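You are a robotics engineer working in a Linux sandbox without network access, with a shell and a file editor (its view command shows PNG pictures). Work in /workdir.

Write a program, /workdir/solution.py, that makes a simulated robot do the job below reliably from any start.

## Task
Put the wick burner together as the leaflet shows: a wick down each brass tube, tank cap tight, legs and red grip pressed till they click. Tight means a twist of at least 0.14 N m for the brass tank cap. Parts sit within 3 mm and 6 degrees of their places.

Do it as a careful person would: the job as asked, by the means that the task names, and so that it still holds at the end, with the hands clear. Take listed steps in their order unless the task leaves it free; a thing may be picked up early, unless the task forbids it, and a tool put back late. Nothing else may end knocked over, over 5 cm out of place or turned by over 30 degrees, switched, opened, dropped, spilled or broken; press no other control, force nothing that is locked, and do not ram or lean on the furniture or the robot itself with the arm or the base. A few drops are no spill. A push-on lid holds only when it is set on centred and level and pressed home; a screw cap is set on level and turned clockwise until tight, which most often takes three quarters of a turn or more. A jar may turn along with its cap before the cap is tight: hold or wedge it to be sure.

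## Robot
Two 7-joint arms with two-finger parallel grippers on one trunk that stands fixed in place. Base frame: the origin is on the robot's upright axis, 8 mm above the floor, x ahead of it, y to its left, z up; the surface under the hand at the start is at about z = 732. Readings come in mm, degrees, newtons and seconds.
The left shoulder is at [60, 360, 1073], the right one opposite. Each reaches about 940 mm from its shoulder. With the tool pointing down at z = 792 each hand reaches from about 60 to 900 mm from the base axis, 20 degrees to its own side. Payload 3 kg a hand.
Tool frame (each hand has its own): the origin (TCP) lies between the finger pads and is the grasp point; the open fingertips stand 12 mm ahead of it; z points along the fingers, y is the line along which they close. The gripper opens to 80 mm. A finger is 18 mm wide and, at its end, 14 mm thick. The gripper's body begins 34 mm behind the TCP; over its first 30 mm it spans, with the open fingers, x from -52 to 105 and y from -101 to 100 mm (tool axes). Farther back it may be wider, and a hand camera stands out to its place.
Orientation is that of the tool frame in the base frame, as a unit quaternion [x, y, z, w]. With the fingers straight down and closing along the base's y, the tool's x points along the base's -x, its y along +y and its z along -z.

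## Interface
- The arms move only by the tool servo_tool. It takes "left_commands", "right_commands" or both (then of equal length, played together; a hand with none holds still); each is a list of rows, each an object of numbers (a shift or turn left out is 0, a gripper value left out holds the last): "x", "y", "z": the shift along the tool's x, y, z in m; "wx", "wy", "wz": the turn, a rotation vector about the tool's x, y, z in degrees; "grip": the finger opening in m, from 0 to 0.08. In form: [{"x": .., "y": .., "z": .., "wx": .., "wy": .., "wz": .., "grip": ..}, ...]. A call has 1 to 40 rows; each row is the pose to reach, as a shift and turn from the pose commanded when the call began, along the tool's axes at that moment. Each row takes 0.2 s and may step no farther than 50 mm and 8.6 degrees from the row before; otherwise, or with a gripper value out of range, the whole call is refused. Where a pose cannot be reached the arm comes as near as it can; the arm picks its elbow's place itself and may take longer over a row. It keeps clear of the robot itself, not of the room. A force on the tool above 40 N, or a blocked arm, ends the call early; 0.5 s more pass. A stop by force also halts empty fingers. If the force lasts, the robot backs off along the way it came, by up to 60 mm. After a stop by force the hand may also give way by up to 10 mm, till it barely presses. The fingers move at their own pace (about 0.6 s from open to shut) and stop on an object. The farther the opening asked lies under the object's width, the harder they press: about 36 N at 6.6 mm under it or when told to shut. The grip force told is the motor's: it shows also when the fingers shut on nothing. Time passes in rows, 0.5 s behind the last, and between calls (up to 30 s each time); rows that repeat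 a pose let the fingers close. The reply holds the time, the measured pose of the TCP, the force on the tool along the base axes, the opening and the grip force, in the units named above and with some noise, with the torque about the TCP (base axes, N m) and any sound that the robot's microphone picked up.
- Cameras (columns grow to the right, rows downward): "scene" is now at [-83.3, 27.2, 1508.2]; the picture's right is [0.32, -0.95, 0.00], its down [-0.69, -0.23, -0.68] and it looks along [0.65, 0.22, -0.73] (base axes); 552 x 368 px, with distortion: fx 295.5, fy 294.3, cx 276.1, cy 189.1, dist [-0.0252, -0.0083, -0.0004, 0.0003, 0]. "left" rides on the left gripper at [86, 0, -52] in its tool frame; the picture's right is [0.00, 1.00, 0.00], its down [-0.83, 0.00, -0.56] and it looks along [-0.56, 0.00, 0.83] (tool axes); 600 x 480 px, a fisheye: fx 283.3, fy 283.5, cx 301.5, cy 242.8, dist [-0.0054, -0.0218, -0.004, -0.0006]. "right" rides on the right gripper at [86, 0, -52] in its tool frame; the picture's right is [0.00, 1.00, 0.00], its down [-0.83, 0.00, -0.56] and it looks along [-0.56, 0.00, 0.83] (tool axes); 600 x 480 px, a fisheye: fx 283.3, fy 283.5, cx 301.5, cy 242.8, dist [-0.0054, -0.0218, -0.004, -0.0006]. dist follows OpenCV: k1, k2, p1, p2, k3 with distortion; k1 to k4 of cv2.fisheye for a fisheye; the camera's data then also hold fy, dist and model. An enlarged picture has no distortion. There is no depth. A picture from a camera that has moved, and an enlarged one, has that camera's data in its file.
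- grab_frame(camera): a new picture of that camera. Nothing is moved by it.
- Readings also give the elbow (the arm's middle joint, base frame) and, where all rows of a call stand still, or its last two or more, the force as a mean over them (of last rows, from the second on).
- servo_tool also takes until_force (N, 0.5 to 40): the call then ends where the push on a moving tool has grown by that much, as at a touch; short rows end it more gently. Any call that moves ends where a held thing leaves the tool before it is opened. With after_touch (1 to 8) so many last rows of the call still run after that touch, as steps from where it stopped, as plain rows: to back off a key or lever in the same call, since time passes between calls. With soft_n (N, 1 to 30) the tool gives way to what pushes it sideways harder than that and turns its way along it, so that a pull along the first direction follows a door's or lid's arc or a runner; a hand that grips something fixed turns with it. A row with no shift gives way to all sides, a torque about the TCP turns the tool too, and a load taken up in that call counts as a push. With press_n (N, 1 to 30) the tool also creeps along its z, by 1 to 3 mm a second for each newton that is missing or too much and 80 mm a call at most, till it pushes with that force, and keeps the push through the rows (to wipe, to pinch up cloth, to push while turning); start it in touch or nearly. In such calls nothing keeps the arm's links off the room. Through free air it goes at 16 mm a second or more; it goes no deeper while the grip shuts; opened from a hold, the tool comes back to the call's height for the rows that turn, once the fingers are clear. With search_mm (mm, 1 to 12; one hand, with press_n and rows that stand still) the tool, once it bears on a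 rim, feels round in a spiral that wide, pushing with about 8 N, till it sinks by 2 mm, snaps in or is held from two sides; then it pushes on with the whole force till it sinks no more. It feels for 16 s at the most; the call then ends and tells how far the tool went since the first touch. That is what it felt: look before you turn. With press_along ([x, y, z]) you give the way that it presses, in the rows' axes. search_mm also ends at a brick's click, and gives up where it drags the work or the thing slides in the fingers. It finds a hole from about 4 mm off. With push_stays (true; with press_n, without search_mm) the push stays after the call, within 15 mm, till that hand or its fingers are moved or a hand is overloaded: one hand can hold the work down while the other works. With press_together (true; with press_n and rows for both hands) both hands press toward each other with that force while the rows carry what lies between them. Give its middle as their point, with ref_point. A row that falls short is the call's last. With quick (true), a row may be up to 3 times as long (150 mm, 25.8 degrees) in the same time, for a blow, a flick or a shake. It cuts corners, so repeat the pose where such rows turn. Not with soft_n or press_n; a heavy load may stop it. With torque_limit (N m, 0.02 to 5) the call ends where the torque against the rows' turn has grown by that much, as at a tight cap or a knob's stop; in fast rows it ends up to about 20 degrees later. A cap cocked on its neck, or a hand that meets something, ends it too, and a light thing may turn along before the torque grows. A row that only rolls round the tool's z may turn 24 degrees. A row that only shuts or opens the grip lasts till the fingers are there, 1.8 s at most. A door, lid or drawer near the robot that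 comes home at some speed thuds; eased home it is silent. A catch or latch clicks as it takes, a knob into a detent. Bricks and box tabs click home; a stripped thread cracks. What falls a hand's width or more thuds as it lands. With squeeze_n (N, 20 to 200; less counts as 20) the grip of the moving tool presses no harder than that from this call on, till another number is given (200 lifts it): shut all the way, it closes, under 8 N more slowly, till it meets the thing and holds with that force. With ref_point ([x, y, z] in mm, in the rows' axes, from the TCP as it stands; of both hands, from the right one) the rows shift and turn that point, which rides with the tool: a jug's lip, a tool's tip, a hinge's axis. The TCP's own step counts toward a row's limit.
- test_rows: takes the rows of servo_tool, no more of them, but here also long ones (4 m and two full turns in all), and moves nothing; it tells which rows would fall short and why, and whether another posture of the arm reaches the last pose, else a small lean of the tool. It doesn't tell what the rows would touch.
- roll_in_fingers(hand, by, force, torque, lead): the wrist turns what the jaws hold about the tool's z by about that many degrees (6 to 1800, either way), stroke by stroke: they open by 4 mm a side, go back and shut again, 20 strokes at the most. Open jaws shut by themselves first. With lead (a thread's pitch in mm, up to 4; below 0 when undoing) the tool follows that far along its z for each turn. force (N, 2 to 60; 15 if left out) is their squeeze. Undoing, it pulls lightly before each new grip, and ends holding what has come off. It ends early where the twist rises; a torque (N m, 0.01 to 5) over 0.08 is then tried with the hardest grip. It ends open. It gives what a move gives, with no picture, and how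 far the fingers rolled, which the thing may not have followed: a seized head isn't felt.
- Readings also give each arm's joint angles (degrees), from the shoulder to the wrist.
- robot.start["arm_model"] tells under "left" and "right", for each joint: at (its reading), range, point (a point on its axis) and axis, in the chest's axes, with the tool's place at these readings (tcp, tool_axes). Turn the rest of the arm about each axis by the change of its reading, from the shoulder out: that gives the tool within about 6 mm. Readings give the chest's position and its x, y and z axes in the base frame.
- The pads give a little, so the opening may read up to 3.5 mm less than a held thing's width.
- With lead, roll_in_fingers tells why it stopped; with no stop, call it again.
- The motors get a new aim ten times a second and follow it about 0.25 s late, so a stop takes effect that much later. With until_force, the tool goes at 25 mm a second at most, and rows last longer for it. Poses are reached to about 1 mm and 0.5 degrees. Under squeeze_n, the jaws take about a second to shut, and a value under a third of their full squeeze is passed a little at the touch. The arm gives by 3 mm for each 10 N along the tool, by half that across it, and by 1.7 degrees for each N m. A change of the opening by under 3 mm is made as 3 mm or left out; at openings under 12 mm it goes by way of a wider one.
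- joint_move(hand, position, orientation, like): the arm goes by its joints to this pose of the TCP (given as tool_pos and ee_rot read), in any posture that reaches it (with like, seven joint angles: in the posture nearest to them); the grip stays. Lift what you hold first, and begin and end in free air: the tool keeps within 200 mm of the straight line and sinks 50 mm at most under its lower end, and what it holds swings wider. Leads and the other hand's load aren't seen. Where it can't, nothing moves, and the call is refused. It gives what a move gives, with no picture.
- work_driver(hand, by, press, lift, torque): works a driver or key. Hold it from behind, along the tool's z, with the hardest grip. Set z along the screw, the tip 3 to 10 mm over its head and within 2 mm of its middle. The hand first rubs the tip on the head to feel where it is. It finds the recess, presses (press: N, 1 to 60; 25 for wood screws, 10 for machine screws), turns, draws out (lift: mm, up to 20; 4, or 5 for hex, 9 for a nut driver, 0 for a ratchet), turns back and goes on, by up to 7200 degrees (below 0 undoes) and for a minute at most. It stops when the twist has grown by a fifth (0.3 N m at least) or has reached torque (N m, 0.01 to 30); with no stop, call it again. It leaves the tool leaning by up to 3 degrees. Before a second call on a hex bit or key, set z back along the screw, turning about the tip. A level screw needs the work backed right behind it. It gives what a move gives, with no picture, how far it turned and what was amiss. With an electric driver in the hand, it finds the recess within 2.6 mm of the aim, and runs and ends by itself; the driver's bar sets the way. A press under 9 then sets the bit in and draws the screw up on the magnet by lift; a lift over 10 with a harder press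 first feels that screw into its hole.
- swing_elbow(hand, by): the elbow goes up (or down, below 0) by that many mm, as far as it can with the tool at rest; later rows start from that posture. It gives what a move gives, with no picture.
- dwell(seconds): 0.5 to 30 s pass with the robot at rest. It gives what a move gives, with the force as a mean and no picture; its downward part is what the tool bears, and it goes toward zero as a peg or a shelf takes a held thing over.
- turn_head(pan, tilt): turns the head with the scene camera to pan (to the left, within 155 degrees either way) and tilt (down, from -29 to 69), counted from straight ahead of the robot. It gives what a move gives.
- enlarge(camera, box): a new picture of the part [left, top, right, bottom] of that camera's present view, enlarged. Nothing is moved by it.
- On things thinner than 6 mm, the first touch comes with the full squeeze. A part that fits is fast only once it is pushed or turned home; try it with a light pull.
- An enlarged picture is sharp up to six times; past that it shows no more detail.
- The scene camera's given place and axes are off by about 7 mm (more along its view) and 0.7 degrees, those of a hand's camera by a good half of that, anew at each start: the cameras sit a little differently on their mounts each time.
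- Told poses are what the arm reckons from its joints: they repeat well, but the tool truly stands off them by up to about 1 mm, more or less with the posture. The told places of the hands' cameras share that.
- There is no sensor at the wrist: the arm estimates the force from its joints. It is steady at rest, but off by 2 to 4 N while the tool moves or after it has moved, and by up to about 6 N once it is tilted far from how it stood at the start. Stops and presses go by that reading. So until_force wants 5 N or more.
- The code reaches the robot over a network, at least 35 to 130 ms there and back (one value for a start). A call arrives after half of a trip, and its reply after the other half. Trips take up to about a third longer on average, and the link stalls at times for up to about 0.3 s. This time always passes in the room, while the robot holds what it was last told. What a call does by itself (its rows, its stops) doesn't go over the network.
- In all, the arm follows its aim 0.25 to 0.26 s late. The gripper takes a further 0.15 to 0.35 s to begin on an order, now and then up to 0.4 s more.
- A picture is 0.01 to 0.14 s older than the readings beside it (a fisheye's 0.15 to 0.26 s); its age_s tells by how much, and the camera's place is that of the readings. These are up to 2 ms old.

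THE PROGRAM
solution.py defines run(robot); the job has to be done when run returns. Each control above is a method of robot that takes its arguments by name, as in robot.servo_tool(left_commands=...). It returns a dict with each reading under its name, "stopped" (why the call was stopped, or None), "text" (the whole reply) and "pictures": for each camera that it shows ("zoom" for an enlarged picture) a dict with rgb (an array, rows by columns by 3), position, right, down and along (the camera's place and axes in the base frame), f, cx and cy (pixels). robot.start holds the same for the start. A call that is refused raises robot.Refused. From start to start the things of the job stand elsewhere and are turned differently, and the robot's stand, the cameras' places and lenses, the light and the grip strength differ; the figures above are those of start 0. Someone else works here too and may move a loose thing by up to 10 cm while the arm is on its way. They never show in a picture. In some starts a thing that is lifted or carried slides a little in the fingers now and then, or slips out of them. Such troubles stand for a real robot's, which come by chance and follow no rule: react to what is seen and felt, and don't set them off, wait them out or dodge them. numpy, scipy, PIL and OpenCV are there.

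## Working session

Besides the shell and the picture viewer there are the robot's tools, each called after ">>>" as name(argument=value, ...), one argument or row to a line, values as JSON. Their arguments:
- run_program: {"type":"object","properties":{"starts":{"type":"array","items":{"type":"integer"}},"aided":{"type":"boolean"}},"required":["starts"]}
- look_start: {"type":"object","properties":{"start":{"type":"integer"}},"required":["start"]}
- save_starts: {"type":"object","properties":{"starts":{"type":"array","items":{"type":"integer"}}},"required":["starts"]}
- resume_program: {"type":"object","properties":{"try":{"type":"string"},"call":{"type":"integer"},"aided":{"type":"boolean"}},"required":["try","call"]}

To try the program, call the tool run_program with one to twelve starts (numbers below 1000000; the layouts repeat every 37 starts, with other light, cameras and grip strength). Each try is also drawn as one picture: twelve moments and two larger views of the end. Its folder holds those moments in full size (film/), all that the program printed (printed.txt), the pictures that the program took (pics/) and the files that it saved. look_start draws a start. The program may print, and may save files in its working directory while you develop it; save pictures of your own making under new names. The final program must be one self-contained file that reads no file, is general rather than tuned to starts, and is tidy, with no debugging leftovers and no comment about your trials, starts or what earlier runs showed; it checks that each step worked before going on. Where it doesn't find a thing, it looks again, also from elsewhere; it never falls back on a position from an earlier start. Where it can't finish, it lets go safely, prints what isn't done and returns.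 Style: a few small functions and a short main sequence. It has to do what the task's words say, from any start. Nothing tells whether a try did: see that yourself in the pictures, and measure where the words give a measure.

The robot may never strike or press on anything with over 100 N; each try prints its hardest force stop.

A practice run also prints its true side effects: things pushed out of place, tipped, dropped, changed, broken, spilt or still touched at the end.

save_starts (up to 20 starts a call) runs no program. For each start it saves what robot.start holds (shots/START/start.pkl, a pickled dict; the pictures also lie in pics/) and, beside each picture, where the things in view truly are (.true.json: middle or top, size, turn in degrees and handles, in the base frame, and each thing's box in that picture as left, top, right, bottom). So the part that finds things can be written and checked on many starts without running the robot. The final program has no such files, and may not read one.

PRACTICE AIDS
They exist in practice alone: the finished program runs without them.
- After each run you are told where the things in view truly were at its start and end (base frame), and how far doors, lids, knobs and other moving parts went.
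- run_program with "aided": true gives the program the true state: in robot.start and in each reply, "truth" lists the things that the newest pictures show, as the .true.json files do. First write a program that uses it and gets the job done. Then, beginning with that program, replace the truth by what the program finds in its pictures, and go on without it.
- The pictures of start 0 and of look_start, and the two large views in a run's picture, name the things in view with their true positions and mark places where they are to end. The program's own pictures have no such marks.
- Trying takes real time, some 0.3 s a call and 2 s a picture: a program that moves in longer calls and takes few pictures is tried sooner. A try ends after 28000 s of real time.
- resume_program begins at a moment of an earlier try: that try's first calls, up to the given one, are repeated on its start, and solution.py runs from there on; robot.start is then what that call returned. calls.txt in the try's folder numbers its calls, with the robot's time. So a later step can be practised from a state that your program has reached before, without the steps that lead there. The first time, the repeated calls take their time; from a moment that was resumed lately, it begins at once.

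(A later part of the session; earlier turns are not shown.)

```bash
cd /workdir && cat mk.sh && wc -l src/* && cat src/a_base.py src/b_vision.py
```

```text
#!/bin/bash
# mk.sh [final]
cd /workdir
if [ "$1" = final ]; then cat src/[a-f]_*.py | grep -vE '^\s*(log|show|checkpoint)\(' > solution.py; else cat src/[a-f]_*.py src/z_dev.py > solution.py; fi
python3 -m py_compile solution.py && wc -l solution.py
   97 src/a_base.py
  298 src/b_vision.py
  150 src/c_arm.py
   46 src/collect.py
  209 src/d_plan.py
  210 src/e_bench.py
  249 src/f_job.py
   55 src/z_dev.py
 1314 total
"""Assembles the wick burner with two arms, guided by the hand cameras.

Lengths are in mm and angles in degrees; a pose is a 4 x 4 matrix.
"""
import itertools
from collections import namedtuple
from contextlib import suppress
from dataclasses import dataclass
from operator import itemgetter

import cv2
import numpy as np
from numpy.linalg import inv, norm
from scipy.sparse.csgraph import dijkstra
from scipy.spatial.transform import Rotation

UP = np.array([0.0, 0.0, 1.0])
CAMERA = np.array([86.0, 0.0, -52.0])
first = itemgetter(0)


class Failed(Exception):
    """A step did not work out."""


class OutOfReach(Failed):
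    """An arm could not follow."""


class Lost(Exception):
    """A thing is nowhere to be seen."""


# ---------------------------------------------------------------- geometry

def pose(position=(0, 0, 0), turn=(0, 0, 0)):
    result = np.eye(4)
    result[:3, :3] = cv2.Rodrigues(np.radians(turn, dtype=float))[0]
    result[:3, 3] = position
    return result


def spin(angle):
    return pose(turn=(0, 0, angle))


def raised(frame, height):
    return pose(height * UP) @ frame


def turn_of(frame):
    return Rotation.from_matrix(frame[:3, :3]).as_rotvec(degrees=True)


def apply(frame, points):
    return np.asarray(points) @ frame[:3, :3].T + frame[:3, 3]


def polar(radius, angle, height=0.0):
    angle = np.radians(angle)
    return np.stack(np.broadcast_arrays(radius * np.cos(angle), radius * np.sin(angle), height), -1)


def bearing(vector):
    return np.degrees(np.arctan2(vector[1], vector[0]))


def unit(vectors):
    return vectors / (norm(vectors, axis=-1, keepdims=True) + 1e-9)


def lean(frame):
    return np.degrees(np.arccos(np.clip(frame[2, 2], -1, 1)))


def swung(frame, axis, position):
    """The frame at a new position, with its z swung onto the axis the shortest way."""
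    normal = np.cross(frame[:3, 2], axis)
    angle = np.degrees(np.arctan2(norm(normal), frame[:3, 2] @ axis))
    return pose(position, angle * unit(normal)) @ pose(turn=turn_of(frame))


def between(start, end, share):
    change = inv(start) @ end
    return start @ pose(share * change[:3, 3], share * turn_of(change))


def hand_pose(position, heading, tilt):
    """Fingers down, the camera facing along the heading; a tilt above 0 lifts the camera."""
    return pose(position, (0, 0, heading)) @ pose(turn=(0, 180 + tilt, 0))


def camera_pose(picture):
    axes = np.transpose([picture["right"], picture["down"], picture["along"]])
    return pose(picture["position"], turn_of(axes))


# ------------------------------------------------------------------ shapes

class Shape:
    """Turned profiles [(radius, height), ...] about upright axes, and straight edges."""

    def __init__(self, *profiles, lines=()):
        self.profiles, self.lines = profiles, lines
        self.bands = np.array([[*at[:2], *a, *b] for at, profile in profiles
                               for a, b in zip(profile, profile[1:])]).reshape(-1, 6)
        edges = [circle_edge(at, *corner) for at, profile in profiles for corner in sharp_corners(profile) if corner[0]]
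        self.edges = np.vstack(edges + [line_edge(*ends) for ends in lines])
        self.radius = norm(self.edges[:, :2], axis=1).max()
        self.height = self.edges[:, 2].max()
        self.middle, self.size = UP * self.height / 2, np.hypot(self.radius, self.height / 2)
        self.round = not lines and not self.bands[:, :2].any()

    def joined(self, other, position=0 * UP):
        moved = [(position[:2] + at[:2], np.add(profile, [0, position[2]])) for at, profile in other.profiles]
        return Shape(*self.profiles, *moved)

    def skin(self, count):
        """Points spread evenly over the surface."""
        x, y, r0, z0, r1, z1 = self.bands.T
        area = np.cumsum((r0 + r1) * np.hypot(r1 - r0, z1 - z0))
        share, band = np.modf(np.interp((np.arange(count) + 0.5) / count, np.r_[0, area] / area[-1], range(len(area) + 1)))
        x, y, r0, z0, r1, z1 = self.bands[band.astype(int)].T
        points = polar(r0 + share * (r1 - r0), 137.508 * np.arange(count), z0 + share * (z1 - z0)) + np.c_[x, y, 0 * x]
        return np.vstack([points, *[np.linspace(*ends, count // 100) for ends in self.lines]])

    def flanks(self, eye):
        """The lines along which the sight from the eye grazes the outer walls."""
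        for x, y, r0, z0, r1, z1 in self.bands[self.bands[:, 5] - self.bands[:, 3] > 3]:
            sight = eye - [x, y, 0]
            cosine = (r0 + (r1 - r0) * (eye[2] - z0) / (z1 - z0)) / norm(sight[:2])
            for side in (-1, 1) if abs(cosine) < 0.8 else ():
                angle = bearing(sight) + side * np.degrees(np.arccos(cosine))
                yield line_edge(polar(r0, angle, z0) + [x, y, 0], polar(r1, angle, z1) + [x, y, 0])

    def hides(self, frame, points, eye):
        points = apply(inv(frame), points)[:, None, None]
        ray = unit(apply(inv(frame), eye) - points) + 1e-9
        r0, z0, r1, z1 = self.bands.T[2:, :, None]
        offset = points[..., :2] - self.bands[:, None, :2]
        nearest = -(offset * ray[..., :2]).sum(-1) / (ray[..., :2] ** 2).sum(-1)
        runs = np.concatenate(np.broadcast_arrays(-1e9, 0.6, nearest, 1e9), -1)
        share = np.clip((points[..., 2] + runs * ray[..., 2] - z0) / (z1 - z0 + 1e-6), 0, 1)
        runs = (z0 + share * (z1 - z0) - points[..., 2]) / ray[..., 2]
        outside = (norm(offset + runs[..., None] * ray[..., :2], axis=-1) - r0 - share * (r1 - r0)) * (runs > 0.5)
        return ((outside.max(-1) > 0.05) & (outside.min(-1) < -0.05)).any(-1)

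    def outline(self, frame, eye):
        """Points and directions of the edges that show from the eye."""
        edges = np.vstack([self.edges, *self.flanks(apply(inv(frame), eye))])
        points = apply(frame, edges[:, :3])
        shown = ~self.hides(frame, points, eye)
        return points[shown], edges[shown, 3:] @ frame[:3, :3].T


def sharp_corners(profile):
    runs = unit(np.diff(profile, axis=0))
    return np.array(profile)[np.r_[True, (runs[1:] * runs[:-1]).sum(1) < 0.9, True]]


def circle_edge(at, radius, height):
    angles = np.linspace(0, 360, int(8 * np.sqrt(radius)), endpoint=False)
    return np.hstack([polar(radius, angles, height) + [*at[:2], 0], polar(1, angles + 90)])


def line_edge(start, end):
    points = np.linspace(start, end, int(2 * np.sqrt(norm(np.subtract(end, start)))) + 2)[1:-1]
    return np.hstack([points, np.tile(unit(np.subtract(end, start)), (len(points), 1))])


def tube(inner, outer, height):
    return AXIS, [(inner, 0), (outer, 0), (outer, height), (inner, height), (inner, 0.1)]


def sleeve(inner, wall):
    bead = wall + 1.15
    return Shape((AXIS, [(inner, 0.8), (bead, 0.8), (wall, 3.3), (wall, 60.1), (bead, 62.6), (inner, 62.6), (inner, 0.9)]))


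def pad_edges(opening):
    """The edges of the finger pads that face the hand's camera."""
    edges = [[(8.8, 9.45, -5), (8.8, 9.45, 6)], [(8.8, 14.3, -5), (8.8, 14.3, 6)], [(6, 0, 11.56), (6, 9, 11.56)],
             [(8.8, 0, -5.75), (8.8, 8, -5.75)], [(-8.8, 0, -5.75), (-8.8, 8, -5.75)], [(-8.8, 0, -5.75), (-8.8, 0, 0.7)],
             [(-8.8, 0, -5.75), (-2.3, 0, -5.75)], [(8.8, 0, -5.75), (2.3, 0, -5.75)]]
    return Shape(lines=[(np.array(ends) + [0, opening / 2, 0]) * [1, side, 1] for ends in edges for side in (-1, 1)])


def hand_boxes(opening):
    """Corners (low, high) of boxes round the fingers, the body, the wrist and, last two, the camera."""
    fingers = [[(-6, 0, 7), (6, 14, 11)], [(-8.5, 0, -6), (8.5, 14.5, 7)], [(-10, 5, -11), (10, 17, -6)],
               [(-10, 5, -17), (10, 21, -11)], [(-11, 9, -35), (11, 27, -17)]]
    fingers = np.array(fingers) + [0, opening / 2, 0]
    body = [[(-23, -103, -115), (23, 103, -34)], [(-53, -17, -84), (-23, 17, -36)], [(-46, -46, -260), (46, 46, -105)],
            [(20, -14, -100), (75, 14, -65)], [(72, -14, -86), (106, 14, -44)]]
    return np.sort(np.vstack([fingers, fingers * [1, -1, 1], body]), axis=1)


def box_points(boxes, spacing):
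    points = []
    for low, high in boxes:
        lattice = np.array(list(itertools.product(*[np.linspace(a, b, int((b - a) / spacing) + 2) for a, b in zip(low, high)])))
        points.append(lattice[((lattice == low) | (lattice == high)).any(1)])
    return np.vstack(points)


AXIS = (0, 0)
TUBES = polar(43, 22.5 + 45 * np.arange(8), 48)
SOCKETS = polar(101, np.array([90, 210, 330]), 49)
NECK, LEVER_PIN = polar(101, 30, 48), polar(101, 270, 54)
TANK = Shape(
    (AXIS, [(122, 0), (122, 42), (117.5, 47), (0, 47)]),
    (AXIS, [(35.5, 78.5), (34.2, 80), (25.5, 80), (25.5, 84), (22, 88), (0, 88)]),
    (AXIS, [(73.2, 79.2), (63.8, 80), (63.8, 85), (61, 85), (61, 80), (53.1, 80), (53.1, 85), (50.2, 85), (50.2, 76)]),
    (NECK, [(11.5, 47), (11.5, 60), (8.5, 60), (0, 60)]),
    (LEVER_PIN, [(3.5, 53.5), (3.5, 63.5), (2.2, 65.5), (0, 65.5)]),
    *[(at, [(7, 47), (7, 80), (5.7, 80), (4.2, 77.5)]) for at in TUBES],
    *[(at, [(9.3, 47), (9.3, 65.5), (6.6, 65.5), (5.2, 62.5)]) for at in SOCKETS])
TANK_RIM = Shape((AXIS, [(122, 0), (122, 42), (117.5, 47), (90, 47)]))
WICK = Shape((AXIS, [(0, 0), (2.9, 0), (3.75, 2.5), (3.75, 47.5), (2.9, 50), (0, 50)]))
WICK_HOLDER = Shape((AXIS, [(8, 0), (8, 18), (5.2, 18), (4, 16)]))
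LEG = Shape((AXIS, [(0, 0), (3.5, 0), (4.7, 3), (4.7, 19), (7, 19), (7, 126), (5.6, 127.5), (3.1, 127.5), (3.1, 135),
                    (1.2, 139.5), (0, 139.5)]))
LEG_HOLDER = Shape((AXIS, [(10.5, -8), (10.5, 20), (7, 20)]))
GRIP = Shape((AXIS, [(0, 12), (4, 0), (10, 0), (10, 12), (10.3, 12.1), (10.3, 19), (7, 24), (0, 24)]))
CAP = Shape((AXIS, [(0, 0), (15.5, 0), (15.6, 14.5), (14, 16), (0, 16)]))
SPREADER = Shape((AXIS, [(0, 0), (22, 0), (25.5, 8), (31, 8), (31, 9.5), (6.6, 11.5), (8, 25), (6, 27), (0, 27)]))
SMALL_SLEEVE, LARGE_SLEEVE = sleeve(26.7, 28.4), sleeve(54.5, 56.2)
JACKET = Shape(tube(65.5, 68.5, 88))
PAN_RING = Shape(
    tube(76, 93.6, 6), *[(polar(101, angle), tube(4.7, 10.5, 6)[1]) for angle in (90, 210, 330)],
    lines=[apply(spin(angle), [(40, y, 24), (90, y, 24)]) for angle in (30, 150, 270) for y in (-2.5, 2.5)])


# ------------------------------------------------------------------ vision

DIRECTIONS = 12


def edge_distances(rgb):
    """For each edge direction, every pixel's distance from the nearest edge running that way."""
    image = cv2.GaussianBlur(np.sqrt(rgb.astype(np.float32) + 6), (0, 0), 1.1)
    slope = 200 * (cv2.Sobel(image, -1, 1, 0) + 1j * cv2.Sobel(image, -1, 0, 1))
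    slope = np.sqrt((slope ** 2).sum(2))
    grain = np.median(abs(slope))
    edges = cv2.Canny(slope.real.astype(np.int16), slope.imag.astype(np.int16), 2.5 * grain, 4 * grain, L2gradient=True) > 0
    across = np.angle(slope) * DIRECTIONS / np.pi
    masks = [edges & (abs((across - k) % DIRECTIONS - DIRECTIONS / 2) < 1.3) for k in range(DIRECTIONS)]
    return np.stack([cv2.distanceTransform(np.uint8(~mask), cv2.DIST_L2, 3) for mask in masks])


class View:
    """A picture without distortion, its camera's pose, and the hand that shows in it."""

    def __init__(self, picture, camera, tool=None, opening=80):
        self.rgb, self.f, self.eye = picture["rgb"], picture["f"], camera[:3, 3]
        self.matrix = np.array([[self.f, 0, picture["cx"]], [0, self.f, picture["cy"]], [0, 0, 1]]) @ inv(camera)[:3]
        self.size = np.array(self.rgb.shape[1::-1])
        self.tool, self.opening = tool, opening
        self.distances, self.white = edge_distances(self.rgb), np.percentile(self.rgb, 85, axis=(0, 1)) + 3

    def align(self, shape, frame):
        """Shifts the camera so that the shape shows just where the frame says."""
        self.matrix = self.matrix @ fit([self], shape, frame, [1.5, 1.5, 0.5, 0, 0, 0.3]) @ inv(frame)

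    def project(self, points):
        image = apply(self.matrix, points)
        return image[..., :2] / np.maximum(image[..., 2:], 1)

    def pixels(self, points):
        pixels = np.clip(self.project(points) + 0.5, 0, self.size - 1).astype(np.int32)
        return pixels[..., 1], pixels[..., 0]

    def coloured(self, colour):
        """Pixels whose red / green, blue / green and brightness, relative to the table's, lie in a range."""
        image = cv2.blur(self.rgb.astype(np.float32), (3, 3)) + 3
        red, green, blue = np.moveaxis(image / self.white, 2, 0)
        tint = np.dstack([red / green, blue / green, green])
        return ((tint > colour[0]) & (tint < colour[1])).all(2)

    def shows(self, points, others):
        pixels = self.project(points)
        shown = ((pixels > 2) & (pixels < self.size - 3)).all(1)
        if self.tool is not None:
            eye = apply(inv(self.tool), self.eye)
            runs = (hand_boxes(self.opening)[:-2, None] - eye) / (apply(inv(self.tool), points) - eye + 1e-9)[:, None]
            enter, leave = runs.min(2).max(-1), runs.max(2).min(-1)
            shown &= ~((enter < leave) & (enter > 0) & (enter < 1)).any(0)
        for shape, frame in others:
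            shown[shown] = ~shape.hides(frame, points[shown], self.eye)
        return shown


class Outline:
    """The edges of a shape as they should show in some views."""

    def __init__(self, views, shape, frame, others=(), count=240):
        self.parts, self.total, self.shown, self.extent = [], 0, 0, 0
        for view in views:
            points, along = shape.outline(frame, view.eye)
            shown = np.flatnonzero(view.shows(points, others))
            self.total += np.clip(len(shown), min(len(points) / 2, count), count)
            shown = np.random.default_rng(0).permutation(shown)[:count]
            self.shown += len(shown)
            points, along = points[shown], along[shown]
            angles = bearing((view.project(points + 0.1 * along) - view.project(points)).T)
            directions = np.rint(angles * DIRECTIONS / 180).astype(int) % DIRECTIONS
            self.parts.append((view, points, directions, view.f / apply(view.matrix, points)[:, 2]))
            breadth = np.hypot(shape.radius, norm(np.cross(frame[:3, 2], unit(frame[:3, 3] - view.eye))) * shape.height / 2)
            self.extent += breadth / shape.size / len(views)

    def support(self, slack=0.2, move=lambda points: points):
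        """The share of the (moved) points that lie on an edge of their own direction."""
        total = 0
        for view, points, directions, scale in self.parts:
            distance = np.minimum(view.distances[(directions, *view.pixels(move(points)))], 1e3)
            total += (1 / (1 + (distance / (1 + slack * scale)) ** 2)).sum(-1)
        return total / self.total

    def evidence(self, *how):
        """The support beyond that of chance, which counts for less when the shape is seen end on."""
        return (self.support(*how) - 0.25) * np.sqrt(self.extent)


def agreement(views, shape, frame, others=()):
    return Outline(views, shape, frame, others).support()


def belies(view, shape, frame, others, least):
    """Whether a good part of the shape should show in the view, but too little of that does."""
    outline = Outline([view], shape, frame, others)
    return outline.shown >= 25 and outline.support(0.6) * outline.total < least * outline.shown


def fit(views, shape, frame, spread, others=(), about=None):
    """The pose near the frame that agrees best with the pictures; spread is the doubt along x, y, z and about them."""
    random, spread = np.random.default_rng(0), np.array(spread, float)
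    about = pose(apply(frame, shape.middle)) if about is None else about
    mean, scatter = np.zeros(6), np.eye(6)
    for step in range(14):
        pivot = about @ pose(*np.split(mean * spread, 2))
        found = pivot @ inv(about) @ frame
        if step % 3 == 0:
            outline, origin, centre = Outline(views, shape, found, others), mean, pivot[:3, 3]
        trials = mean + random.standard_normal((1200 if step < 2 else 250, 6)) @ scatter.T
        shift, turn = np.split(((trials - origin) * spread).reshape(-1, 2, 3) @ about[:3, :3].T, 2, axis=1)
        merit = outline.support(max(0.15, 0.25 * spread[:3].max() * 0.7 ** step),
                                lambda points: points + shift + np.cross(np.radians(turn), points - centre))
        best = trials[np.argsort(0.003 * (trials ** 2).sum(1) - merit)[:24]]
        mean = best[:1 + step].mean(0)
        scatter = np.linalg.cholesky((best - mean).T @ (best - mean) / 20 + 0.03 * scatter @ scatter.T)
    return swung(frame, found[:3, 2], found[:3, 3]) if shape.round else found


def best_fit(views, shape, frames, spread, others=()):
    """(agreement, pose) of the best among the fits from several first guesses."""
    found = [fit(views, shape, frame, spread, others) for frame in frames]
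    return max([(agreement(views, shape, frame, others), frame) for frame in found], key=first, default=(0, None))


def refit(views, shape, frame, narrow, wide, others, about=None):
    """The fit within the narrow spread, unless the one within the wide spread is clearly better."""
    near, far = (fit(views, shape, frame, spread, others, about) for spread in (narrow, wide))
    near_score, far_score = (Outline(views, shape, found, others).support(0.6) for found in (near, far))
    return far if far_score > max(0.55, near_score + 0.08) else near


def candidates(views, shape, colour, rests, centre, reach, count):
    """Poses within reach of the centre where the shape may be, best first."""
    masks = [view.coloured(colour) for view in views]
    skin = shape.skin(20)
    step = np.clip(shape.radius / 8, 2, 4)
    tile = np.mgrid[-40:40:step, -40:40:step, 0:1].reshape(3, -1).T
    tiles = [offset for offset in np.mgrid[-640:641:80, -640:641:80, 0:1].reshape(3, -1).T if norm(offset) < reach + 30]
    found = []
    for offset in tiles:
        for rest in rests:
            frame = pose(offset + [*centre[:2], 0]) @ rest
            tinted = np.mean([mask[view.pixels(apply(frame, skin) + tile[:, None])] for view, mask in zip(views, masks)], (0, 2))
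            shifts = tile[tinted > 0.4]
            if len(shifts):
                merit = Outline(views, shape, frame, count=80).evidence(step / 4, lambda points: points + shifts[:, None])
                merit += 0.4 * np.minimum(tinted[tinted > 0.4], 0.8)
                found += [(merit[k], pose(shifts[k]) @ frame) for k in np.argsort(-merit)[:3 * count]]
            elif tinted.max() < 0.15:
                break
    chosen = []
    for _, frame in sorted(found, key=first, reverse=True):
        ends = [0 * UP, shape.height * UP]
        if len(chosen) == count:
            break
        if all(abs(apply(frame, ends) - apply(other, ends)).max() > 8 for other in chosen):
            chosen.append(frame)
    return chosen
```

```bash
cd /workdir && cat src/c_arm.py src/d_plan.py
```

```text
# -------------------------------------------------------------------- arms

UPPER_ARM, FOREARM, FOREARM_CRANK = 326.5, 392.5, np.radians(12)


class Arm:
    """One arm with its hand camera. Rows count from the commanded pose, so that is tracked as the aim."""

    def __init__(self, robot, name):
        self.robot, self.name = robot, name
        self.side = 1 if name == "left" else -1
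        self.chest, self.model = pose(robot.start["chest position"]), robot.start["arm_model"][name]
        self.shoulder = apply(self.chest, self.model["point"][0])
        self.plain = np.array([27 * self.side, -30, 0, 148, 0, 62, 27 * self.side])
        self.home = self.posed(self.plain)
        self.sounds, self.free_moves, self.refused, self.white = "", 3, [], np.ones(3)
        self.part = self.hold = self.width = None
        self.read(robot.start)
        self.aim = self.tool
        self.lens = robot.start["pictures"][name]
        self.mount = self.told_mount = inv(self.tool) @ camera_pose(self.lens)

    def read(self, reply):
        turn = Rotation.from_quat(reply[self.name + "_ee_rot"]).as_rotvec(degrees=True)
        self.tool = pose(reply[self.name + "_tool_pos"], turn)
        self.opening, self.squeeze = reply[self.name + "_opening"], reply[self.name + "_gripper_force"]
        self.joints = np.array(reply[self.name + "_joint angles"])
        self.twisted = abs(self.joints[2]) > 30 or abs(self.joints[4]) > 140
        self.sounds += str(reply.get("heard") or "")
        return reply.get("stopped")

    def posed(self, joints):
        """The tool's pose at these joint angles."""
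        frame = self.chest
        for angle, point, axis in zip(joints - self.model["at"], np.array(self.model["point"]), np.array(self.model["axis"])):
            frame = frame @ pose(point, angle * axis) @ pose(-point)
        return frame @ pose(self.model["tcp"], turn_of(np.transpose(self.model["tool_axes"])))

    def row(self, target, share=1):
        change = inv(self.aim) @ target
        values = share * np.r_[change[:3, 3] / 1000, turn_of(change)]
        return dict(zip(("x", "y", "z", "wx", "wy", "wz"), values.tolist()))

    def move(self, target, step=45, grip=None, wait=1, **options):
        """Goes straight to the target; returns why it stopped early, if it did."""
        change = inv(self.aim) @ target
        count = min(40 - wait, int(max(norm(change[:3, 3]) / step, norm(turn_of(change)) / 8)) + 1)
        rows = [self.row(target, min(1, (k + 1) / count)) for k in range(count + wait)]
        if grip is not None:
            rows[0]["grip"] = min(grip, 80) / 1000
        reply = self.robot.servo_tool(**{self.name + "_commands": rows}, **options)
        stopped = self.read(reply)
        error = inv(target) @ self.tool
        astray = norm(error[:3, 3]) > 3 or norm(turn_of(error)) > 3
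        self.free_moves = 0 if stopped or astray or "press_n" in options else self.free_moves + 1
        trust = 1 / np.clip(self.free_moves, 1, 4)
        self.aim = target @ pose(trust * error[:3, 3], trust * turn_of(error))
        if astray and "out of reach" in reply["text"]:
            raise OutOfReach(f"the {self.name} arm falls short")
        return stopped

    def go(self, target, **options):
        stopped = self.move(target, **options)
        if stopped:
            raise Failed(stopped)

    def shut(self):
        """Closes the fingers gently, and then as hard as they can."""
        for squeeze in (20, 200):
            self.move(self.aim, grip=0, wait=3, squeeze_n=squeeze)

    def take_posture(self, joints, halvings=2):
        """Goes to these joint angles, in shorter stages if there is no way in one."""
        tool = self.posed(joints)
        tool[2, 3] = max(tool[2, 3], self.home[2, 3])
        try:
            self.read(self.robot.joint_move(hand=self.name, position=tool[:3, 3].tolist(), like=joints.tolist(),
                                            orientation=Rotation.from_matrix(tool[:3, :3]).as_quat().tolist()))
            self.aim, self.free_moves = self.tool, 0
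        except self.robot.Refused:
            for stage in ((self.joints + joints) / 2, joints) if halvings else ():
                self.take_posture(stage, halvings - 1)

    def press(self, force, **options):
        self.move(self.aim, wait=14, press_n=force, press_along=(-self.aim[2, :3]).tolist(), **options)

    def strain(self, tools):
        """For tool poses, with the elbow up: the reach to spare, the last joint's angle, and how far the wrist is from flipping."""
        axes, fingers = tools[..., :3, :3], tools[..., :3, 2]
        flange = tools[..., :3, 3] - 207 * fingers - self.shoulder
        forearm = unit(flange * [1, 1, 0]) - UP / 2
        for _ in range(2):
            wrist = flange - 88 * unit(np.cross(fingers, np.cross(forearm, fingers)))
            reach, heading = norm(wrist, axis=-1), bearing(wrist.T)
            slope = np.arccos(np.clip((FOREARM ** 2 + reach ** 2 - UPPER_ARM ** 2) / (2 * FOREARM * reach), -1, 1))
            slope += FOREARM_CRANK - np.arcsin(wrist[..., 2] / reach)
            forearm = polar(1, heading, -np.tan(np.minimum(slope, 1.1)))
        swivel = (self.side * bearing(-np.einsum("...ji,...j->i...", axes, forearm)) + 225) % 360 - 225
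        under, aside = polar(-np.sin(slope), heading, -np.cos(slope)), polar(0.8, heading + 90)
        return UPPER_ARM + FOREARM - reach, swivel, (fingers * under).sum(-1) + abs((fingers * aside).sum(-1))

    def way(self, start, target, clearance, load):
        """Poses leading up and across to above the target, with the hand and its load above the clearance."""
        headings = [self.side * self.strain(frame)[1] + bearing(frame[:3, 3] - self.shoulder) for frame in (start, target)]
        way = [start, target]
        if abs(headings[1] - headings[0]) > 130 or min(map(lean, way)) < 142 and norm(turn_of(inv(start) @ target)) > 20:
            middle = ((start + target)[:3, 3] / 2 - self.shoulder)[:2]
            way.insert(1, hand_pose([*(self.shoulder[:2] + middle * min(1, 680 / norm(middle))), clearance + 100], np.mean(headings), 0))
        points = np.vstack([box_points(hand_boxes(80), 999), load])
        hang = max(-(points @ between(a, b, share)[2, :3]).min() for a, b in zip(way, way[1:]) for share in np.linspace(0, 1, 7))
        return [raised(frame, max(0, clearance + hang - frame[2, 3])) for frame in way]

    def can_follow(self, targets):
        reply = self.robot.test_rows(**{self.name + "_commands": [self.row(target) for target in targets]})
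        return not reply.get(self.name + " hand would fall short")

    def zoom(self, point, radius):
        sight = apply(inv(self.tool @ self.mount), point)
        focal = self.lens["f"]
        centre = [self.lens["cx"], self.lens["cy"]] + focal * unit(sight[:2]) * np.arccos(unit(sight)[2])
        half = np.clip(focal * np.arctan(radius / norm(sight)), 48, 220)
        size = np.array(self.lens["rgb"].shape[1::-1])
        centre = np.clip(centre, half, size - half)
        box = np.r_[centre - half, centre + half].astype(int).tolist()
        return self.robot.enlarge(camera=self.name, box=box)["pictures"]["zoom"]

    def look(self, point, radius):
        """A view of the place; one that shows too little of the table takes its white from earlier ones."""
        picture = self.zoom(point, radius)
        self.tool = camera_pose(picture) @ inv(self.told_mount)
        view = View(picture, self.tool @ self.mount, self.tool, self.opening)
        self.white = max(self.white, view.white, key=min)
        if min(view.white / self.white) < 0.55:
            view.white = 0.8 * self.white
        return view

    def calibrate(self):
        """Finds how the camera really sits on the hand, from the edges of the finger pads."""
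        pads = pad_edges(80)
        guesses = [raised(inv(self.told_mount), depth) for depth in (-10, -5, 0, 5, 10)]
        for heading in (0, 40, -40):
            self.go(self.home @ spin(heading), grip=80, wait=4)
            views = [View(self.zoom(apply(self.tool, [0, y, 3]), 24), np.eye(4)) for y in (-47, 47)]
            score, tool = best_fit(views, pads, guesses, [3, 3, 3, 0.3, 0.3, 0.3])
            if score > 0.7:
                self.mount = inv(fit(views, pads, tool, [0.4] * 6))
                return
        raise Failed(f"the {self.name} camera does not show the fingers")


# ------------------------------------------------------------------- parts

ANY, RED, BRASS = ((0, 0, 0), (9, 9, 9)), ((1.8, 0.6, 0), (9, 1.3, 2)), ((1, 0, 0), (1.7, 0.63, 2))
BLUE, SOOTY = ((0, 1.12, 0), (0.85, 3, 2)), ((0.95, 0.8, 0), (1.24, 1.1, 0.55))
GREY, PALE = ((0.92, 0.88, 0), (1.12, 1.12, 0.62)), ((0.92, 0.7, 0.25), (1.25, 1.1, 2))
BROWN, BLUISH = ((1.18, 0.6, 0.15), (1.55, 0.87, 0.65)), ((0, 1.05, 0), (0.93, 3, 2))
BOARD, TANK_TOP, HEAD_TOP, GAP = 10, 47, 82, 9
BITES = np.array([(0, 0, 8), (4.5, 0, 8.6), (-4.5, 0, 8.6)])
Grasp = namedtuple("Grasp", "tool width weakness")


def across(width, *heights, radius=0):
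    """Holds for fingers that close across a part's axis, or on what stands at that radius from it."""
    return [Grasp(pose((0, -radius, height), UP * heading), width, 0) for height in heights for heading in (0, 180)[:1 + bool(radius)]]


def lengthwise(shape):
    return [Grasp(pose(shape.middle, (roll, 0, 0)), shape.height, 0) for roll in (90, -90)]


@dataclass(eq=False)
class Kind:
    name: str
    shape: Shape
    colour: tuple
    places: list      # of its foot, in the tank's axes
    entry: float      # how far above its place it begins to engage
    holds: list
    spare_holds: list
    drop: float = 0   # how far above its place it is let go
    fastening: str = ""
    holder: Shape = None
    reversible: bool = False

    def grasps(self, thorough):
        """Tool poses in the part's axes: the usual ones, or all."""
        holds, tilts = (self.holds + self.spare_holds, range(-180, 180, 5)) if thorough else (self.holds, range(-50, 91, 10))
        return [Grasp(hold.tool @ hand_pose(0 * UP, 0, tilt) @ pose(-bite), hold.width, 6 * (rank >= len(self.holds)) + abs(bite[0]))
                for rank, hold in enumerate(holds) for tilt in tilts for bite in BITES[:1 + 2 * thorough]]

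    def symmetries(self, frame):
        """The turns that leave a part at this frame looking the same."""
        flip = pose(self.shape.height * UP, (180, 0, 0))
        ends = [np.eye(4), flip] if self.reversible and lean(frame) > 45 else [np.eye(4)]
        return np.array([end @ spin(turn) for end in ends for turn in range(0, 360, 10 if self.shape.round else 120)])


LEAFLET = [
    Kind("wick", WICK, PALE, TUBES, 32, across(7, 36), across(7, 45) + lengthwise(WICK), drop=13, holder=WICK_HOLDER, reversible=True),
    Kind("red grip", GRIP, RED, [LEVER_PIN], 12, across(20, 14), across(20, 7, 18) + lengthwise(GRIP), fastening="click"),
    Kind("tank cap", CAP, BRASS, [NECK], 12, across(31, 11), across(31, 14, 5), drop=6, fastening="thread"),
    Kind("small sleeve", SMALL_SLEEVE, SOOTY, [80 * UP], 6, across(59, 48), across(3, 54, radius=28), reversible=True),
    Kind("flame spreader", SPREADER, GREY, [137 * UP], 6, across(15, 19), across(15, 24) + across(62, 9)),
    Kind("large sleeve", LARGE_SLEEVE, SOOTY, [80 * UP], 5, across(3, 53, radius=55.9), across(3, 57, radius=55.9), reversible=True),
    Kind("jacket", JACKET, BLUE, [80 * UP], 5, across(3, 76, radius=67), across(3, 80, radius=67)),
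    Kind("leg", LEG, PALE, SOCKETS, 19, across(14, 110), across(14, 122, 70), fastening="click", holder=LEG_HOLDER),
    Kind("pan ring", PAN_RING, GREY, [176.4 * UP], 11, across(50, 14, radius=65), [])]


@dataclass(eq=False)
class Thing:
    shape: Shape
    frame: np.ndarray
    kind: Kind = None
    sure: bool = True
    fast: bool = False

    @property
    def middle(self):
        return apply(self.frame, self.shape.middle)


@dataclass(eq=False)
class Seat:
    """A place for a part: on the burner, in a holder or, with no entry, on a bare surface."""
    base: Thing
    offset: np.ndarray
    entry: float = 0
    drop: float = 0

    @property
    def frame(self):
        return self.base.frame @ self.offset


def resting(shape, tilt, direction, floor):
    frame = spin(direction) @ pose(turn=(0, tilt, 0)) @ pose(-shape.middle)
    return raised(frame, floor - apply(frame, shape.edges[:, :3])[:, 2].min())


# ---------------------------------------------------------------- planning

NEVER = 1000


class Relief:
    """A map of the heights on the table, widened by several margins."""
    MARGINS = (0, 2, 4, 10, 20)

    def __init__(self, floor, boards, things):
        skins = [apply(thing.frame, thing.shape.skin(int(8 * thing.shape.radius * (thing.shape.radius + thing.shape.height))))
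                 for thing in things]
        points = np.vstack([boards, *skins])
        self.boards, self.heights = boards, np.full((600, 1100), floor, np.float32)
        np.maximum.at(self.heights, self.cells(points), points[:, 2].astype(np.float32))
        discs = [cv2.getStructuringElement(cv2.MORPH_ELLIPSE, (margin + 1, margin + 1)) for margin in self.MARGINS]
        self.layers = np.dstack([cv2.dilate(self.heights, disc) + margin - 1.5 for disc, margin in zip(discs, self.MARGINS)])

    @staticmethod
    def cells(points):
        return np.clip(points[..., 0] / 2, 0, 599).astype(int), np.clip(points[..., 1] / 2 + 550, 0, 1099).astype(int)

    def cost(self, points, weights):
        """For each set of points: the sum of the weights of the margins that it enters."""
        return (self.layers[self.cells(points)] > points[..., 2:]).any(-2) @ weights

    def clearings(self, radius):
        """The most open points on the boards that have a bare surface of this radius round them."""
        uneven = cv2.morphologyEx(self.heights, cv2.MORPH_GRADIENT, cv2.getStructuringElement(cv2.MORPH_ELLIPSE, (int(radius),) * 2))
        points = self.boards[uneven[self.cells(self.boards)] < 2]
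        crowding = cv2.GaussianBlur(uneven, (0, 0), 15)
        for _ in range(4):
            if len(points):
                point = points[crowding[self.cells(points)].argmin()]
                points = points[norm(points - point, axis=1) > 70]
                yield np.r_[point[:2], self.heights[self.cells(point)]]


def room_costs(relief, kind, frame, tools, opening):
    """How cramped each tool pose is, and how badly its camera sees the part."""
    def carried(points, among):
        return points @ tools[among, :3, :3].transpose(0, 2, 1) + tools[among, None, :3, 3]

    eye, target = carried(CAMERA[None], slice(None)), apply(frame, min(kind.shape.height, 36) * UP)
    sight = target + np.linspace(0, 1, 30)[:, None] * (eye - target)
    sight = np.where(norm((sight - target)[..., :2], axis=-1, keepdims=True) > kind.shape.radius + 6, sight, eye)
    costs = relief.cost(sight, [5.0, 0, 1, 0, 0])
    fingers, body = np.split(hand_boxes(opening), [10])
    for boxes, spacing, weights in ((body, 99, [NEVER, 0, 0, 0, 0]), (fingers, 6, [NEVER, 8, 3, 0.5, 0]), (body, 13, [NEVER, 50, 30, 4, 1])):
        for batch in np.array_split(np.flatnonzero(costs < NEVER), len(tools) // 500 + 1):
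            costs[batch] += relief.cost(carried(box_points(boxes, spacing), batch), weights)
    return costs


def arm_costs(arm, tools, height):
    """How awkward each tool pose is for the arm, also when lifted to the height."""
    lifted = tools.copy()
    lifted[:, 2, 3] = height
    (spare, swivel, ease), (lifted_spare, _, lifted_ease) = arm.strain(tools), arm.strain(lifted)
    spare, ease = np.minimum(spare, lifted_spare + 5), np.minimum(ease, lifted_ease)
    costs = 80 / np.maximum(spare, 1) + (swivel / 70) ** 2 + 60 * np.maximum(0, 0.25 - ease)
    costs += 20 * (1 + tools[:, 2, 2]) + 200 * tools[:, 2, 1] ** 2
    barred = (spare < 6) | (swivel < -185) | (swivel > 95) | (ease < -0.25)
    for refused in arm.refused:
        barred |= (abs(tools - refused) < [0.15, 0.15, 0.15, 15]).all((1, 2))
    return costs + NEVER * barred


def grasp_costs(relief, arms, kind, grasps, frame, height):
    """For each arm and grasp on a part at the frame: the least cost, and the part's turn that gives it."""
    turns = kind.symmetries(frame)
    tools = frame @ turns @ np.array([grasp.tool for grasp in grasps])[:, None]
    widths = np.array([[grasp.width] for grasp in grasps])
    table = np.full((len(arms), *tools.shape[:2]), float(NEVER))
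    upright = (abs(tools[..., 2, 1]) < 0.2) & (tools[..., 2, 2] < 0.01) & (tools[..., 2, 0] > -0.9)
    table[:, upright] = [arm_costs(arm, tools[upright], height) for arm in arms]
    for width in np.unique(widths):
        usable = (table.min(0) < NEVER) & (widths == width)
        table[:, usable] += room_costs(relief, kind, frame, tools[usable], width + GAP)
    return table.min(2) + [grasp.weakness / 2 for grasp in grasps], turns[table.argmin(2)]


@dataclass
class Move:
    """One arm takes a part, turned by the first of its symmetries, to a seat, turned by the second."""
    arm: Arm
    part: Thing
    seat: Seat
    grasp: Grasp
    turns: list

    def tools(self):
        return [spot.frame @ turn @ self.grasp.tool for spot, turn in zip((self.part, self.seat), self.turns)]


def moves(relief, arms, grasps, parts, stops, seats, height, limit):
    """The first move of the easiest way to a seat, by way of stops if need be; planned anew while the arm declines it.

    With several parts to choose from, the hardest seat is filled first.
    """
    kind, spots = parts[0].kind, parts + stops + seats
    costs, turns, stale = {}, {}, spots
    for _ in range(30):
        for spot in stale:
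            frame = spot.frame if spot in parts else raised(spot.frame, spot.drop)
            costs[spot], turns[spot] = grasp_costs(relief, arms, kind, grasps, frame, height)
        hops = np.array([[(costs[start] + costs[end]).min() + 10 for end in spots] for start in spots])
        hops[:, :len(parts)] = hops[-len(seats):] = np.inf
        totals, following = dijkstra(hops.T, indices=[spots.index(seat) for seat in seats], return_predecessors=True)
        totals = totals[:, :len(parts)]
        goal = (totals.sum(1) * (totals.min(1) < NEVER)).argmax() if len(parts) > 1 else totals.argmin()
        if totals[goal].min() > limit:
            return
        stale = parts[totals[goal].argmin()], spots[following[goal, totals[goal].argmin()]]
        arm, grasp = np.unravel_index(sum(costs[spot] for spot in stale).argmin(), (len(arms), len(grasps)))
        log('plan', kind.name, 'cost %.0f' % totals[goal].min(), 'hop %.0f+%.0f' % tuple(costs[spot][arm, grasp] for spot in stale), arms[arm].name, 'w%.0f weak%.0f' % grasps[grasp][1:], 'tilts', [int(round(np.degrees(np.arcsin((spot.frame @ turns[spot][arm, grasp] @ grasps[grasp].tool)[2, 0].clip(-1, 1))))) for spot in stale], 'stop %s lean %.0f' % (stale[1].offset[:3, 3].round(), lean(stale[1].frame)) if stale[1] in stops else '')
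        yield Move(arms[arm], *stale, grasps[grasp], [turns[spot][arm, grasp] for spot in stale])
```

```bash
cd /workdir && cat src/e_bench.py
```

```text
# ---------------------------------------------------------- finding things

class Bench:
    """The arms, and what they have seen of the things on the table."""

    def __init__(self, robot):
        self.robot, self.arms = robot, [Arm(robot, "left"), Arm(robot, "right")]
        self.burner, self.floor = Thing(TANK, None), 740
        self.things, self.boards = [], np.empty((0, 3))
        self.seats = {kind: [Seat(self.burner, pose(place), kind.entry, kind.drop) for place in kind.places] for kind in LEAFLET}

    def parts(self, kind):
        return [thing for thing in self.things if thing.kind is kind]

    def missing(self, kind):
        return len(self.seats[kind]) - len(self.parts(kind))

    def near(self, points, margin):
        return [thing for thing in self.things if norm((points - thing.middle)[..., :2], axis=-1).min() < thing.shape.size + margin]

    def around(self, centre, but=None):
        """What may hide something at the centre."""
        return [(thing.shape, thing.frame) for thing in self.near(centre, 130) if thing is not but]

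    def clearance(self, carrier=None, target=None):
        """A height above all things or, for an arm that carries a part, above those along its way."""
        things = self.near(np.linspace(carrier.aim, target)[:, :3, 3], 180) if carrier else self.things
        tops = [apply(thing.frame, thing.shape.edges[:, :3])[:, 2].max() for thing in things if all(thing is not arm.part for arm in self.arms)]
        return 25 + max([self.floor + (100 if carrier else 160), *tops])

    def park(self, but=None):
        for arm in self.arms:
            if arm.twisted or arm is not but and norm(arm.aim - arm.home) > 5:
                self.go_home(arm)

    def go_home(self, arm):
        with suppress(OutOfReach):
            self.cross(arm, arm.home)
        arm.take_posture(arm.plain)

    def travel(self, arm, target, opening=None):
        """Brings the hand to above the target, starting afresh from home if the arm winds up on the way."""
        with suppress(OutOfReach):
            self.cross(arm, target, opening)
            if not arm.twisted or arm.can_follow([target]):
                return
        self.go_home(arm)
        self.cross(arm, target, opening)

    def cross(self, arm, target, opening=None):
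        load, step = (apply(arm.hold, arm.part.shape.edges[:, :3]), 20) if arm.part else (0 * UP, 45)
        *way, last = arm.way(arm.aim, target, self.clearance(arm.part and arm, target), load)
        for tool in way:
            if norm(tool - arm.aim) > 1:
                arm.go(tool, step=step, wait=0)
        arm.go(last, step=step, grip=opening)

    def views(self, centre, radius, slant=10, screens=()):
        """Pictures of a place from two sides, at about that slant from straight above, and past the screens."""
        arm = min(self.arms, key=lambda arm: abs(norm((centre - arm.shoulder)[:2]) - 450))
        back = pose(-CAMERA - (250 + 0.65 * radius) * np.array([-0.35, 0, 0.937]))
        self.park(but=arm)
        views = []
        for side in (1, -1):
            options = []
            for swivel, tilt in itertools.product((45, 60, 75), range(40, -50, -10)):
                tool = hand_pose(centre, bearing(centre - arm.shoulder) + side * swivel, tilt) @ back
                spare, _, ease = arm.strain(tool)
                cramped = max(0, 20 - spare, 120 - norm((apply(tool, -207 * UP) - arm.shoulder)[:2]) / 2, 20 - 100 * ease)
                hidden = any(shape.hides(frame, [centre], apply(tool, CAMERA))[0] for shape, frame in screens)
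                options.append((abs(20 - tilt - slant) + swivel / 2 + 3 * cramped + 70 * hidden, tool))
            with suppress(OutOfReach):
                self.travel(arm, min(options, key=first)[1], 80)
            views.append(arm.look(centre, radius))
        return views

    def stations(self):
        """Places to look at round the burner, with their radius; those beside it first."""
        ahead = (bearing(self.burner.frame[:3, 0]) + 45) % 90 - 45
        spots = [(300, 100), (300, -100), (90, 180), (520, 90), (520, -90), (330, 50), (330, -50)]
        return [(self.burner.frame[:3, 3] + polar(distance, ahead + angle, 20), 230) for distance, angle in spots]

    def tank_guesses(self):
        """Where the tank was last seen, and where the head's camera shows one."""
        if self.things:
            yield self.burner.frame
        for pan in (0, 25, -25):
            self.park()
            self.robot.turn_head(pan=pan, tilt=47)
            picture = self.robot.grab_frame(camera="scene")["pictures"]["scene"]
            yield from candidates([View(picture, camera_pose(picture))], TANK_RIM, BLUISH, [pose(self.floor * UP)], (700, 0), 600, 1)

    def find_burner(self):
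        """Finds the burner's round head, and then its turn from the posts that stand round it."""
        burner = self.burner
        head = Shape(*[profile for profile in burner.shape.profiles if norm(profile[0][:2]) < 10])
        posts = Shape(*[profile for profile in burner.shape.profiles if norm(profile[0][:2]) > 10])
        for guess in self.tank_guesses():
            views = self.views(apply(guess, 40 * UP), 160)
            heads = candidates(views, head, ANY, [pose((self.floor + up) * UP) for up in (-12, 0, 12)], guess[:3, 3], 90, 4)
            _, axis = best_fit(views, head, heads, [4, 4, 6, 0, 0, 0])
            turned = max((axis @ spin(turn) for turn in range(0, 360, 3)), key=lambda frame: agreement(views, posts, frame, [(head, axis)]))
            score, frame = best_fit(views, burner.shape, [turned, guess], [1, 1, 2, 0, 0, 2])
            show('burner', views, burner.shape, frame)
            if score > 0.4:
                burner.frame, burner.sure, self.floor = frame, True, frame[2, 3]
                self.things[:1] = [burner]
                return
        raise Lost("the tank is not to be seen")

    def note_board(self, views, centre):
        grid = np.moveaxis(np.mgrid[-240:240:2, -240:240:2, 0:1][..., 0], 0, -1) + [*centre[:2], self.floor + BOARD]
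        brown = np.all([view.coloured(BROWN)[view.pixels(grid)] for view in views], 0)
        brown = np.uint8(cv2.blur(brown.astype(np.float32), (5, 5)) > 0.7)
        _, patches = cv2.connectedComponents(cv2.dilate(brown, np.ones((21, 21))))
        if brown.any():
            board = np.argwhere((brown * patches == np.bincount(patches[brown > 0]).argmax()).T)
            self.boards = np.vstack([self.boards, grid[cv2.fillConvexPoly(0 * brown, cv2.convexHull(board), 1) > 0]])

    def sightings(self, views, kind, shape, tilts, levels, centre, reach, guesses=()):
        """(agreement, pose) of the parts of a kind that show in the views and are not known yet, best first."""
        turns = range(0, 360, 15) if shape.round else range(0, 120, 4)
        rests = [resting(shape, tilt, turn, self.floor + level) for level in levels
                 for tilt in (tilts if shape.round else [0]) for turn in (turns if tilt or not shape.round else [0])]
        found = []
        for frame in [*guesses, *candidates(views, shape, kind.colour, rests, centre, reach, len(kind.places) + 5)]:
            doubt = 6 * (lean(frame) > 5)
            frame = fit(views, shape, frame, [2, 2, len(levels), doubt, doubt, max(doubt, 2)], self.around(frame[:3, 3]))
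            found.append((Outline(views, shape, frame, self.around(frame[:3, 3])), frame))
        taken = [part.middle for part in self.parts(kind)]
        for outline, frame in sorted(found, key=lambda sighting: -sighting[0].evidence()):
            if outline.support() > 0.38 and all(norm((apply(frame, kind.shape.middle) - middle)[:2]) > 15 for middle in taken):
                taken.append(apply(frame, kind.shape.middle))
                yield outline.support(), frame

    def levels(self, centre):
        """Of the surfaces near the centre on which a part may rest."""
        return (0, BOARD, TANK_TOP, HEAD_TOP) if self.burner in self.near(centre, 0) else (0, BOARD)

    def inspect(self, kind, frame):
        """Looks closely at a part that seems to be at the frame, and notes how it really lies."""
        centre = apply(frame, kind.shape.middle)
        views = self.views(centre, kind.shape.size + 25, 30, self.around(centre))
        score, frame = next(self.sightings(views, kind, kind.shape, (0, 15, 30, 90), self.levels(centre), centre, 0, [frame]), (0, frame))
        show('inspect', views, kind.shape, frame)
        if score > 0.55:
            self.things.append(Thing(kind.shape, frame, kind))

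    def survey(self):
        """Looks round the burner until all parts have been seen as they are laid out."""
        for number, (centre, radius) in enumerate(self.stations()):
            kinds = sorted(filter(self.missing, LEAFLET), key=lambda kind: -kind.shape.radius)
            if not kinds:
                return
            views = self.views(centre, radius)
            if number < 2:
                self.note_board(views, centre)
            for kind in kinds:
                shape, levels = (kind.shape.joined(kind.holder), [BOARD]) if kind.holder else (kind.shape, (0, BOARD))
                may_lie = not kind.holder and shape.radius < 30
                seen = self.sightings(views, kind, shape, (0, 20, 90) if may_lie else [0], levels, centre, radius + 30)
                for score, frame in list(seen)[:self.missing(kind) + 1]:
                    log('survey', kind.name, round(score, 2), frame[:3, 3].round(), round(lean(frame)), self.missing(kind))
                    if self.missing(kind) and may_lie:
                        self.inspect(kind, frame)
                    elif self.missing(kind):
                        self.things.append(Thing(shape, frame, kind))

    def seek(self, kind, *places):
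        """Looks for a part that has strayed: at the places, on the burner, and all round it."""
        tilts = (0, 20, 55, 75, 90) + (145, 180) * (not kind.reversible)
        for centre, radius in [*places, (self.burner.middle, 140), *self.stations()]:
            if self.missing(kind):
                seen = self.sightings(self.views(centre, radius), kind, kind.shape, tilts, self.levels(centre), centre, radius)
                for score, frame in itertools.islice(seen, 3):
                    log('seek', kind.name, round(score, 2), frame[:3, 3].round(), round(lean(frame)), self.missing(kind))
                    if self.missing(kind):
                        self.inspect(kind, frame)

    def catch_up(self, kind):
        """Looks for whatever may no longer be where it was seen."""
        if not self.burner.sure:
            self.find_burner()
        for part in [thing for thing in self.things if thing.kind and not thing.sure]:
            self.unhold(part)
            self.things.remove(part)
            self.inspect(part.kind, part.frame)
            self.seek(part.kind, (np.r_[part.middle[:2], self.floor + 30], 100 + part.shape.size))
        if not self.parts(kind):
            self.seek(kind)
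        if not self.parts(kind):
            raise Lost(f"a {kind.name} is not to be seen")

    def unhold(self, part):
        """From now on, a part and its holder count as two things."""
        if part.shape is not part.kind.shape:
            part.shape = part.kind.shape
            self.things.append(Thing(part.kind.holder, part.frame))

    def measure(self, thing, views, spread):
        """Updates a thing's pose from new views of it."""
        others = self.around(thing.middle, thing)
        frame = fit(views, thing.shape, thing.frame, spread, others)
        show('measure', views, thing.shape, frame, others, thing.frame)
        if any(belies(view, thing.shape, frame, others, 0.55 if thing.kind else 0.33) for view in views):
            thing.sure = False
            raise Failed(f"the {thing.kind.name if thing.kind else 'burner'} is not where it should be")
        thing.frame = frame
```

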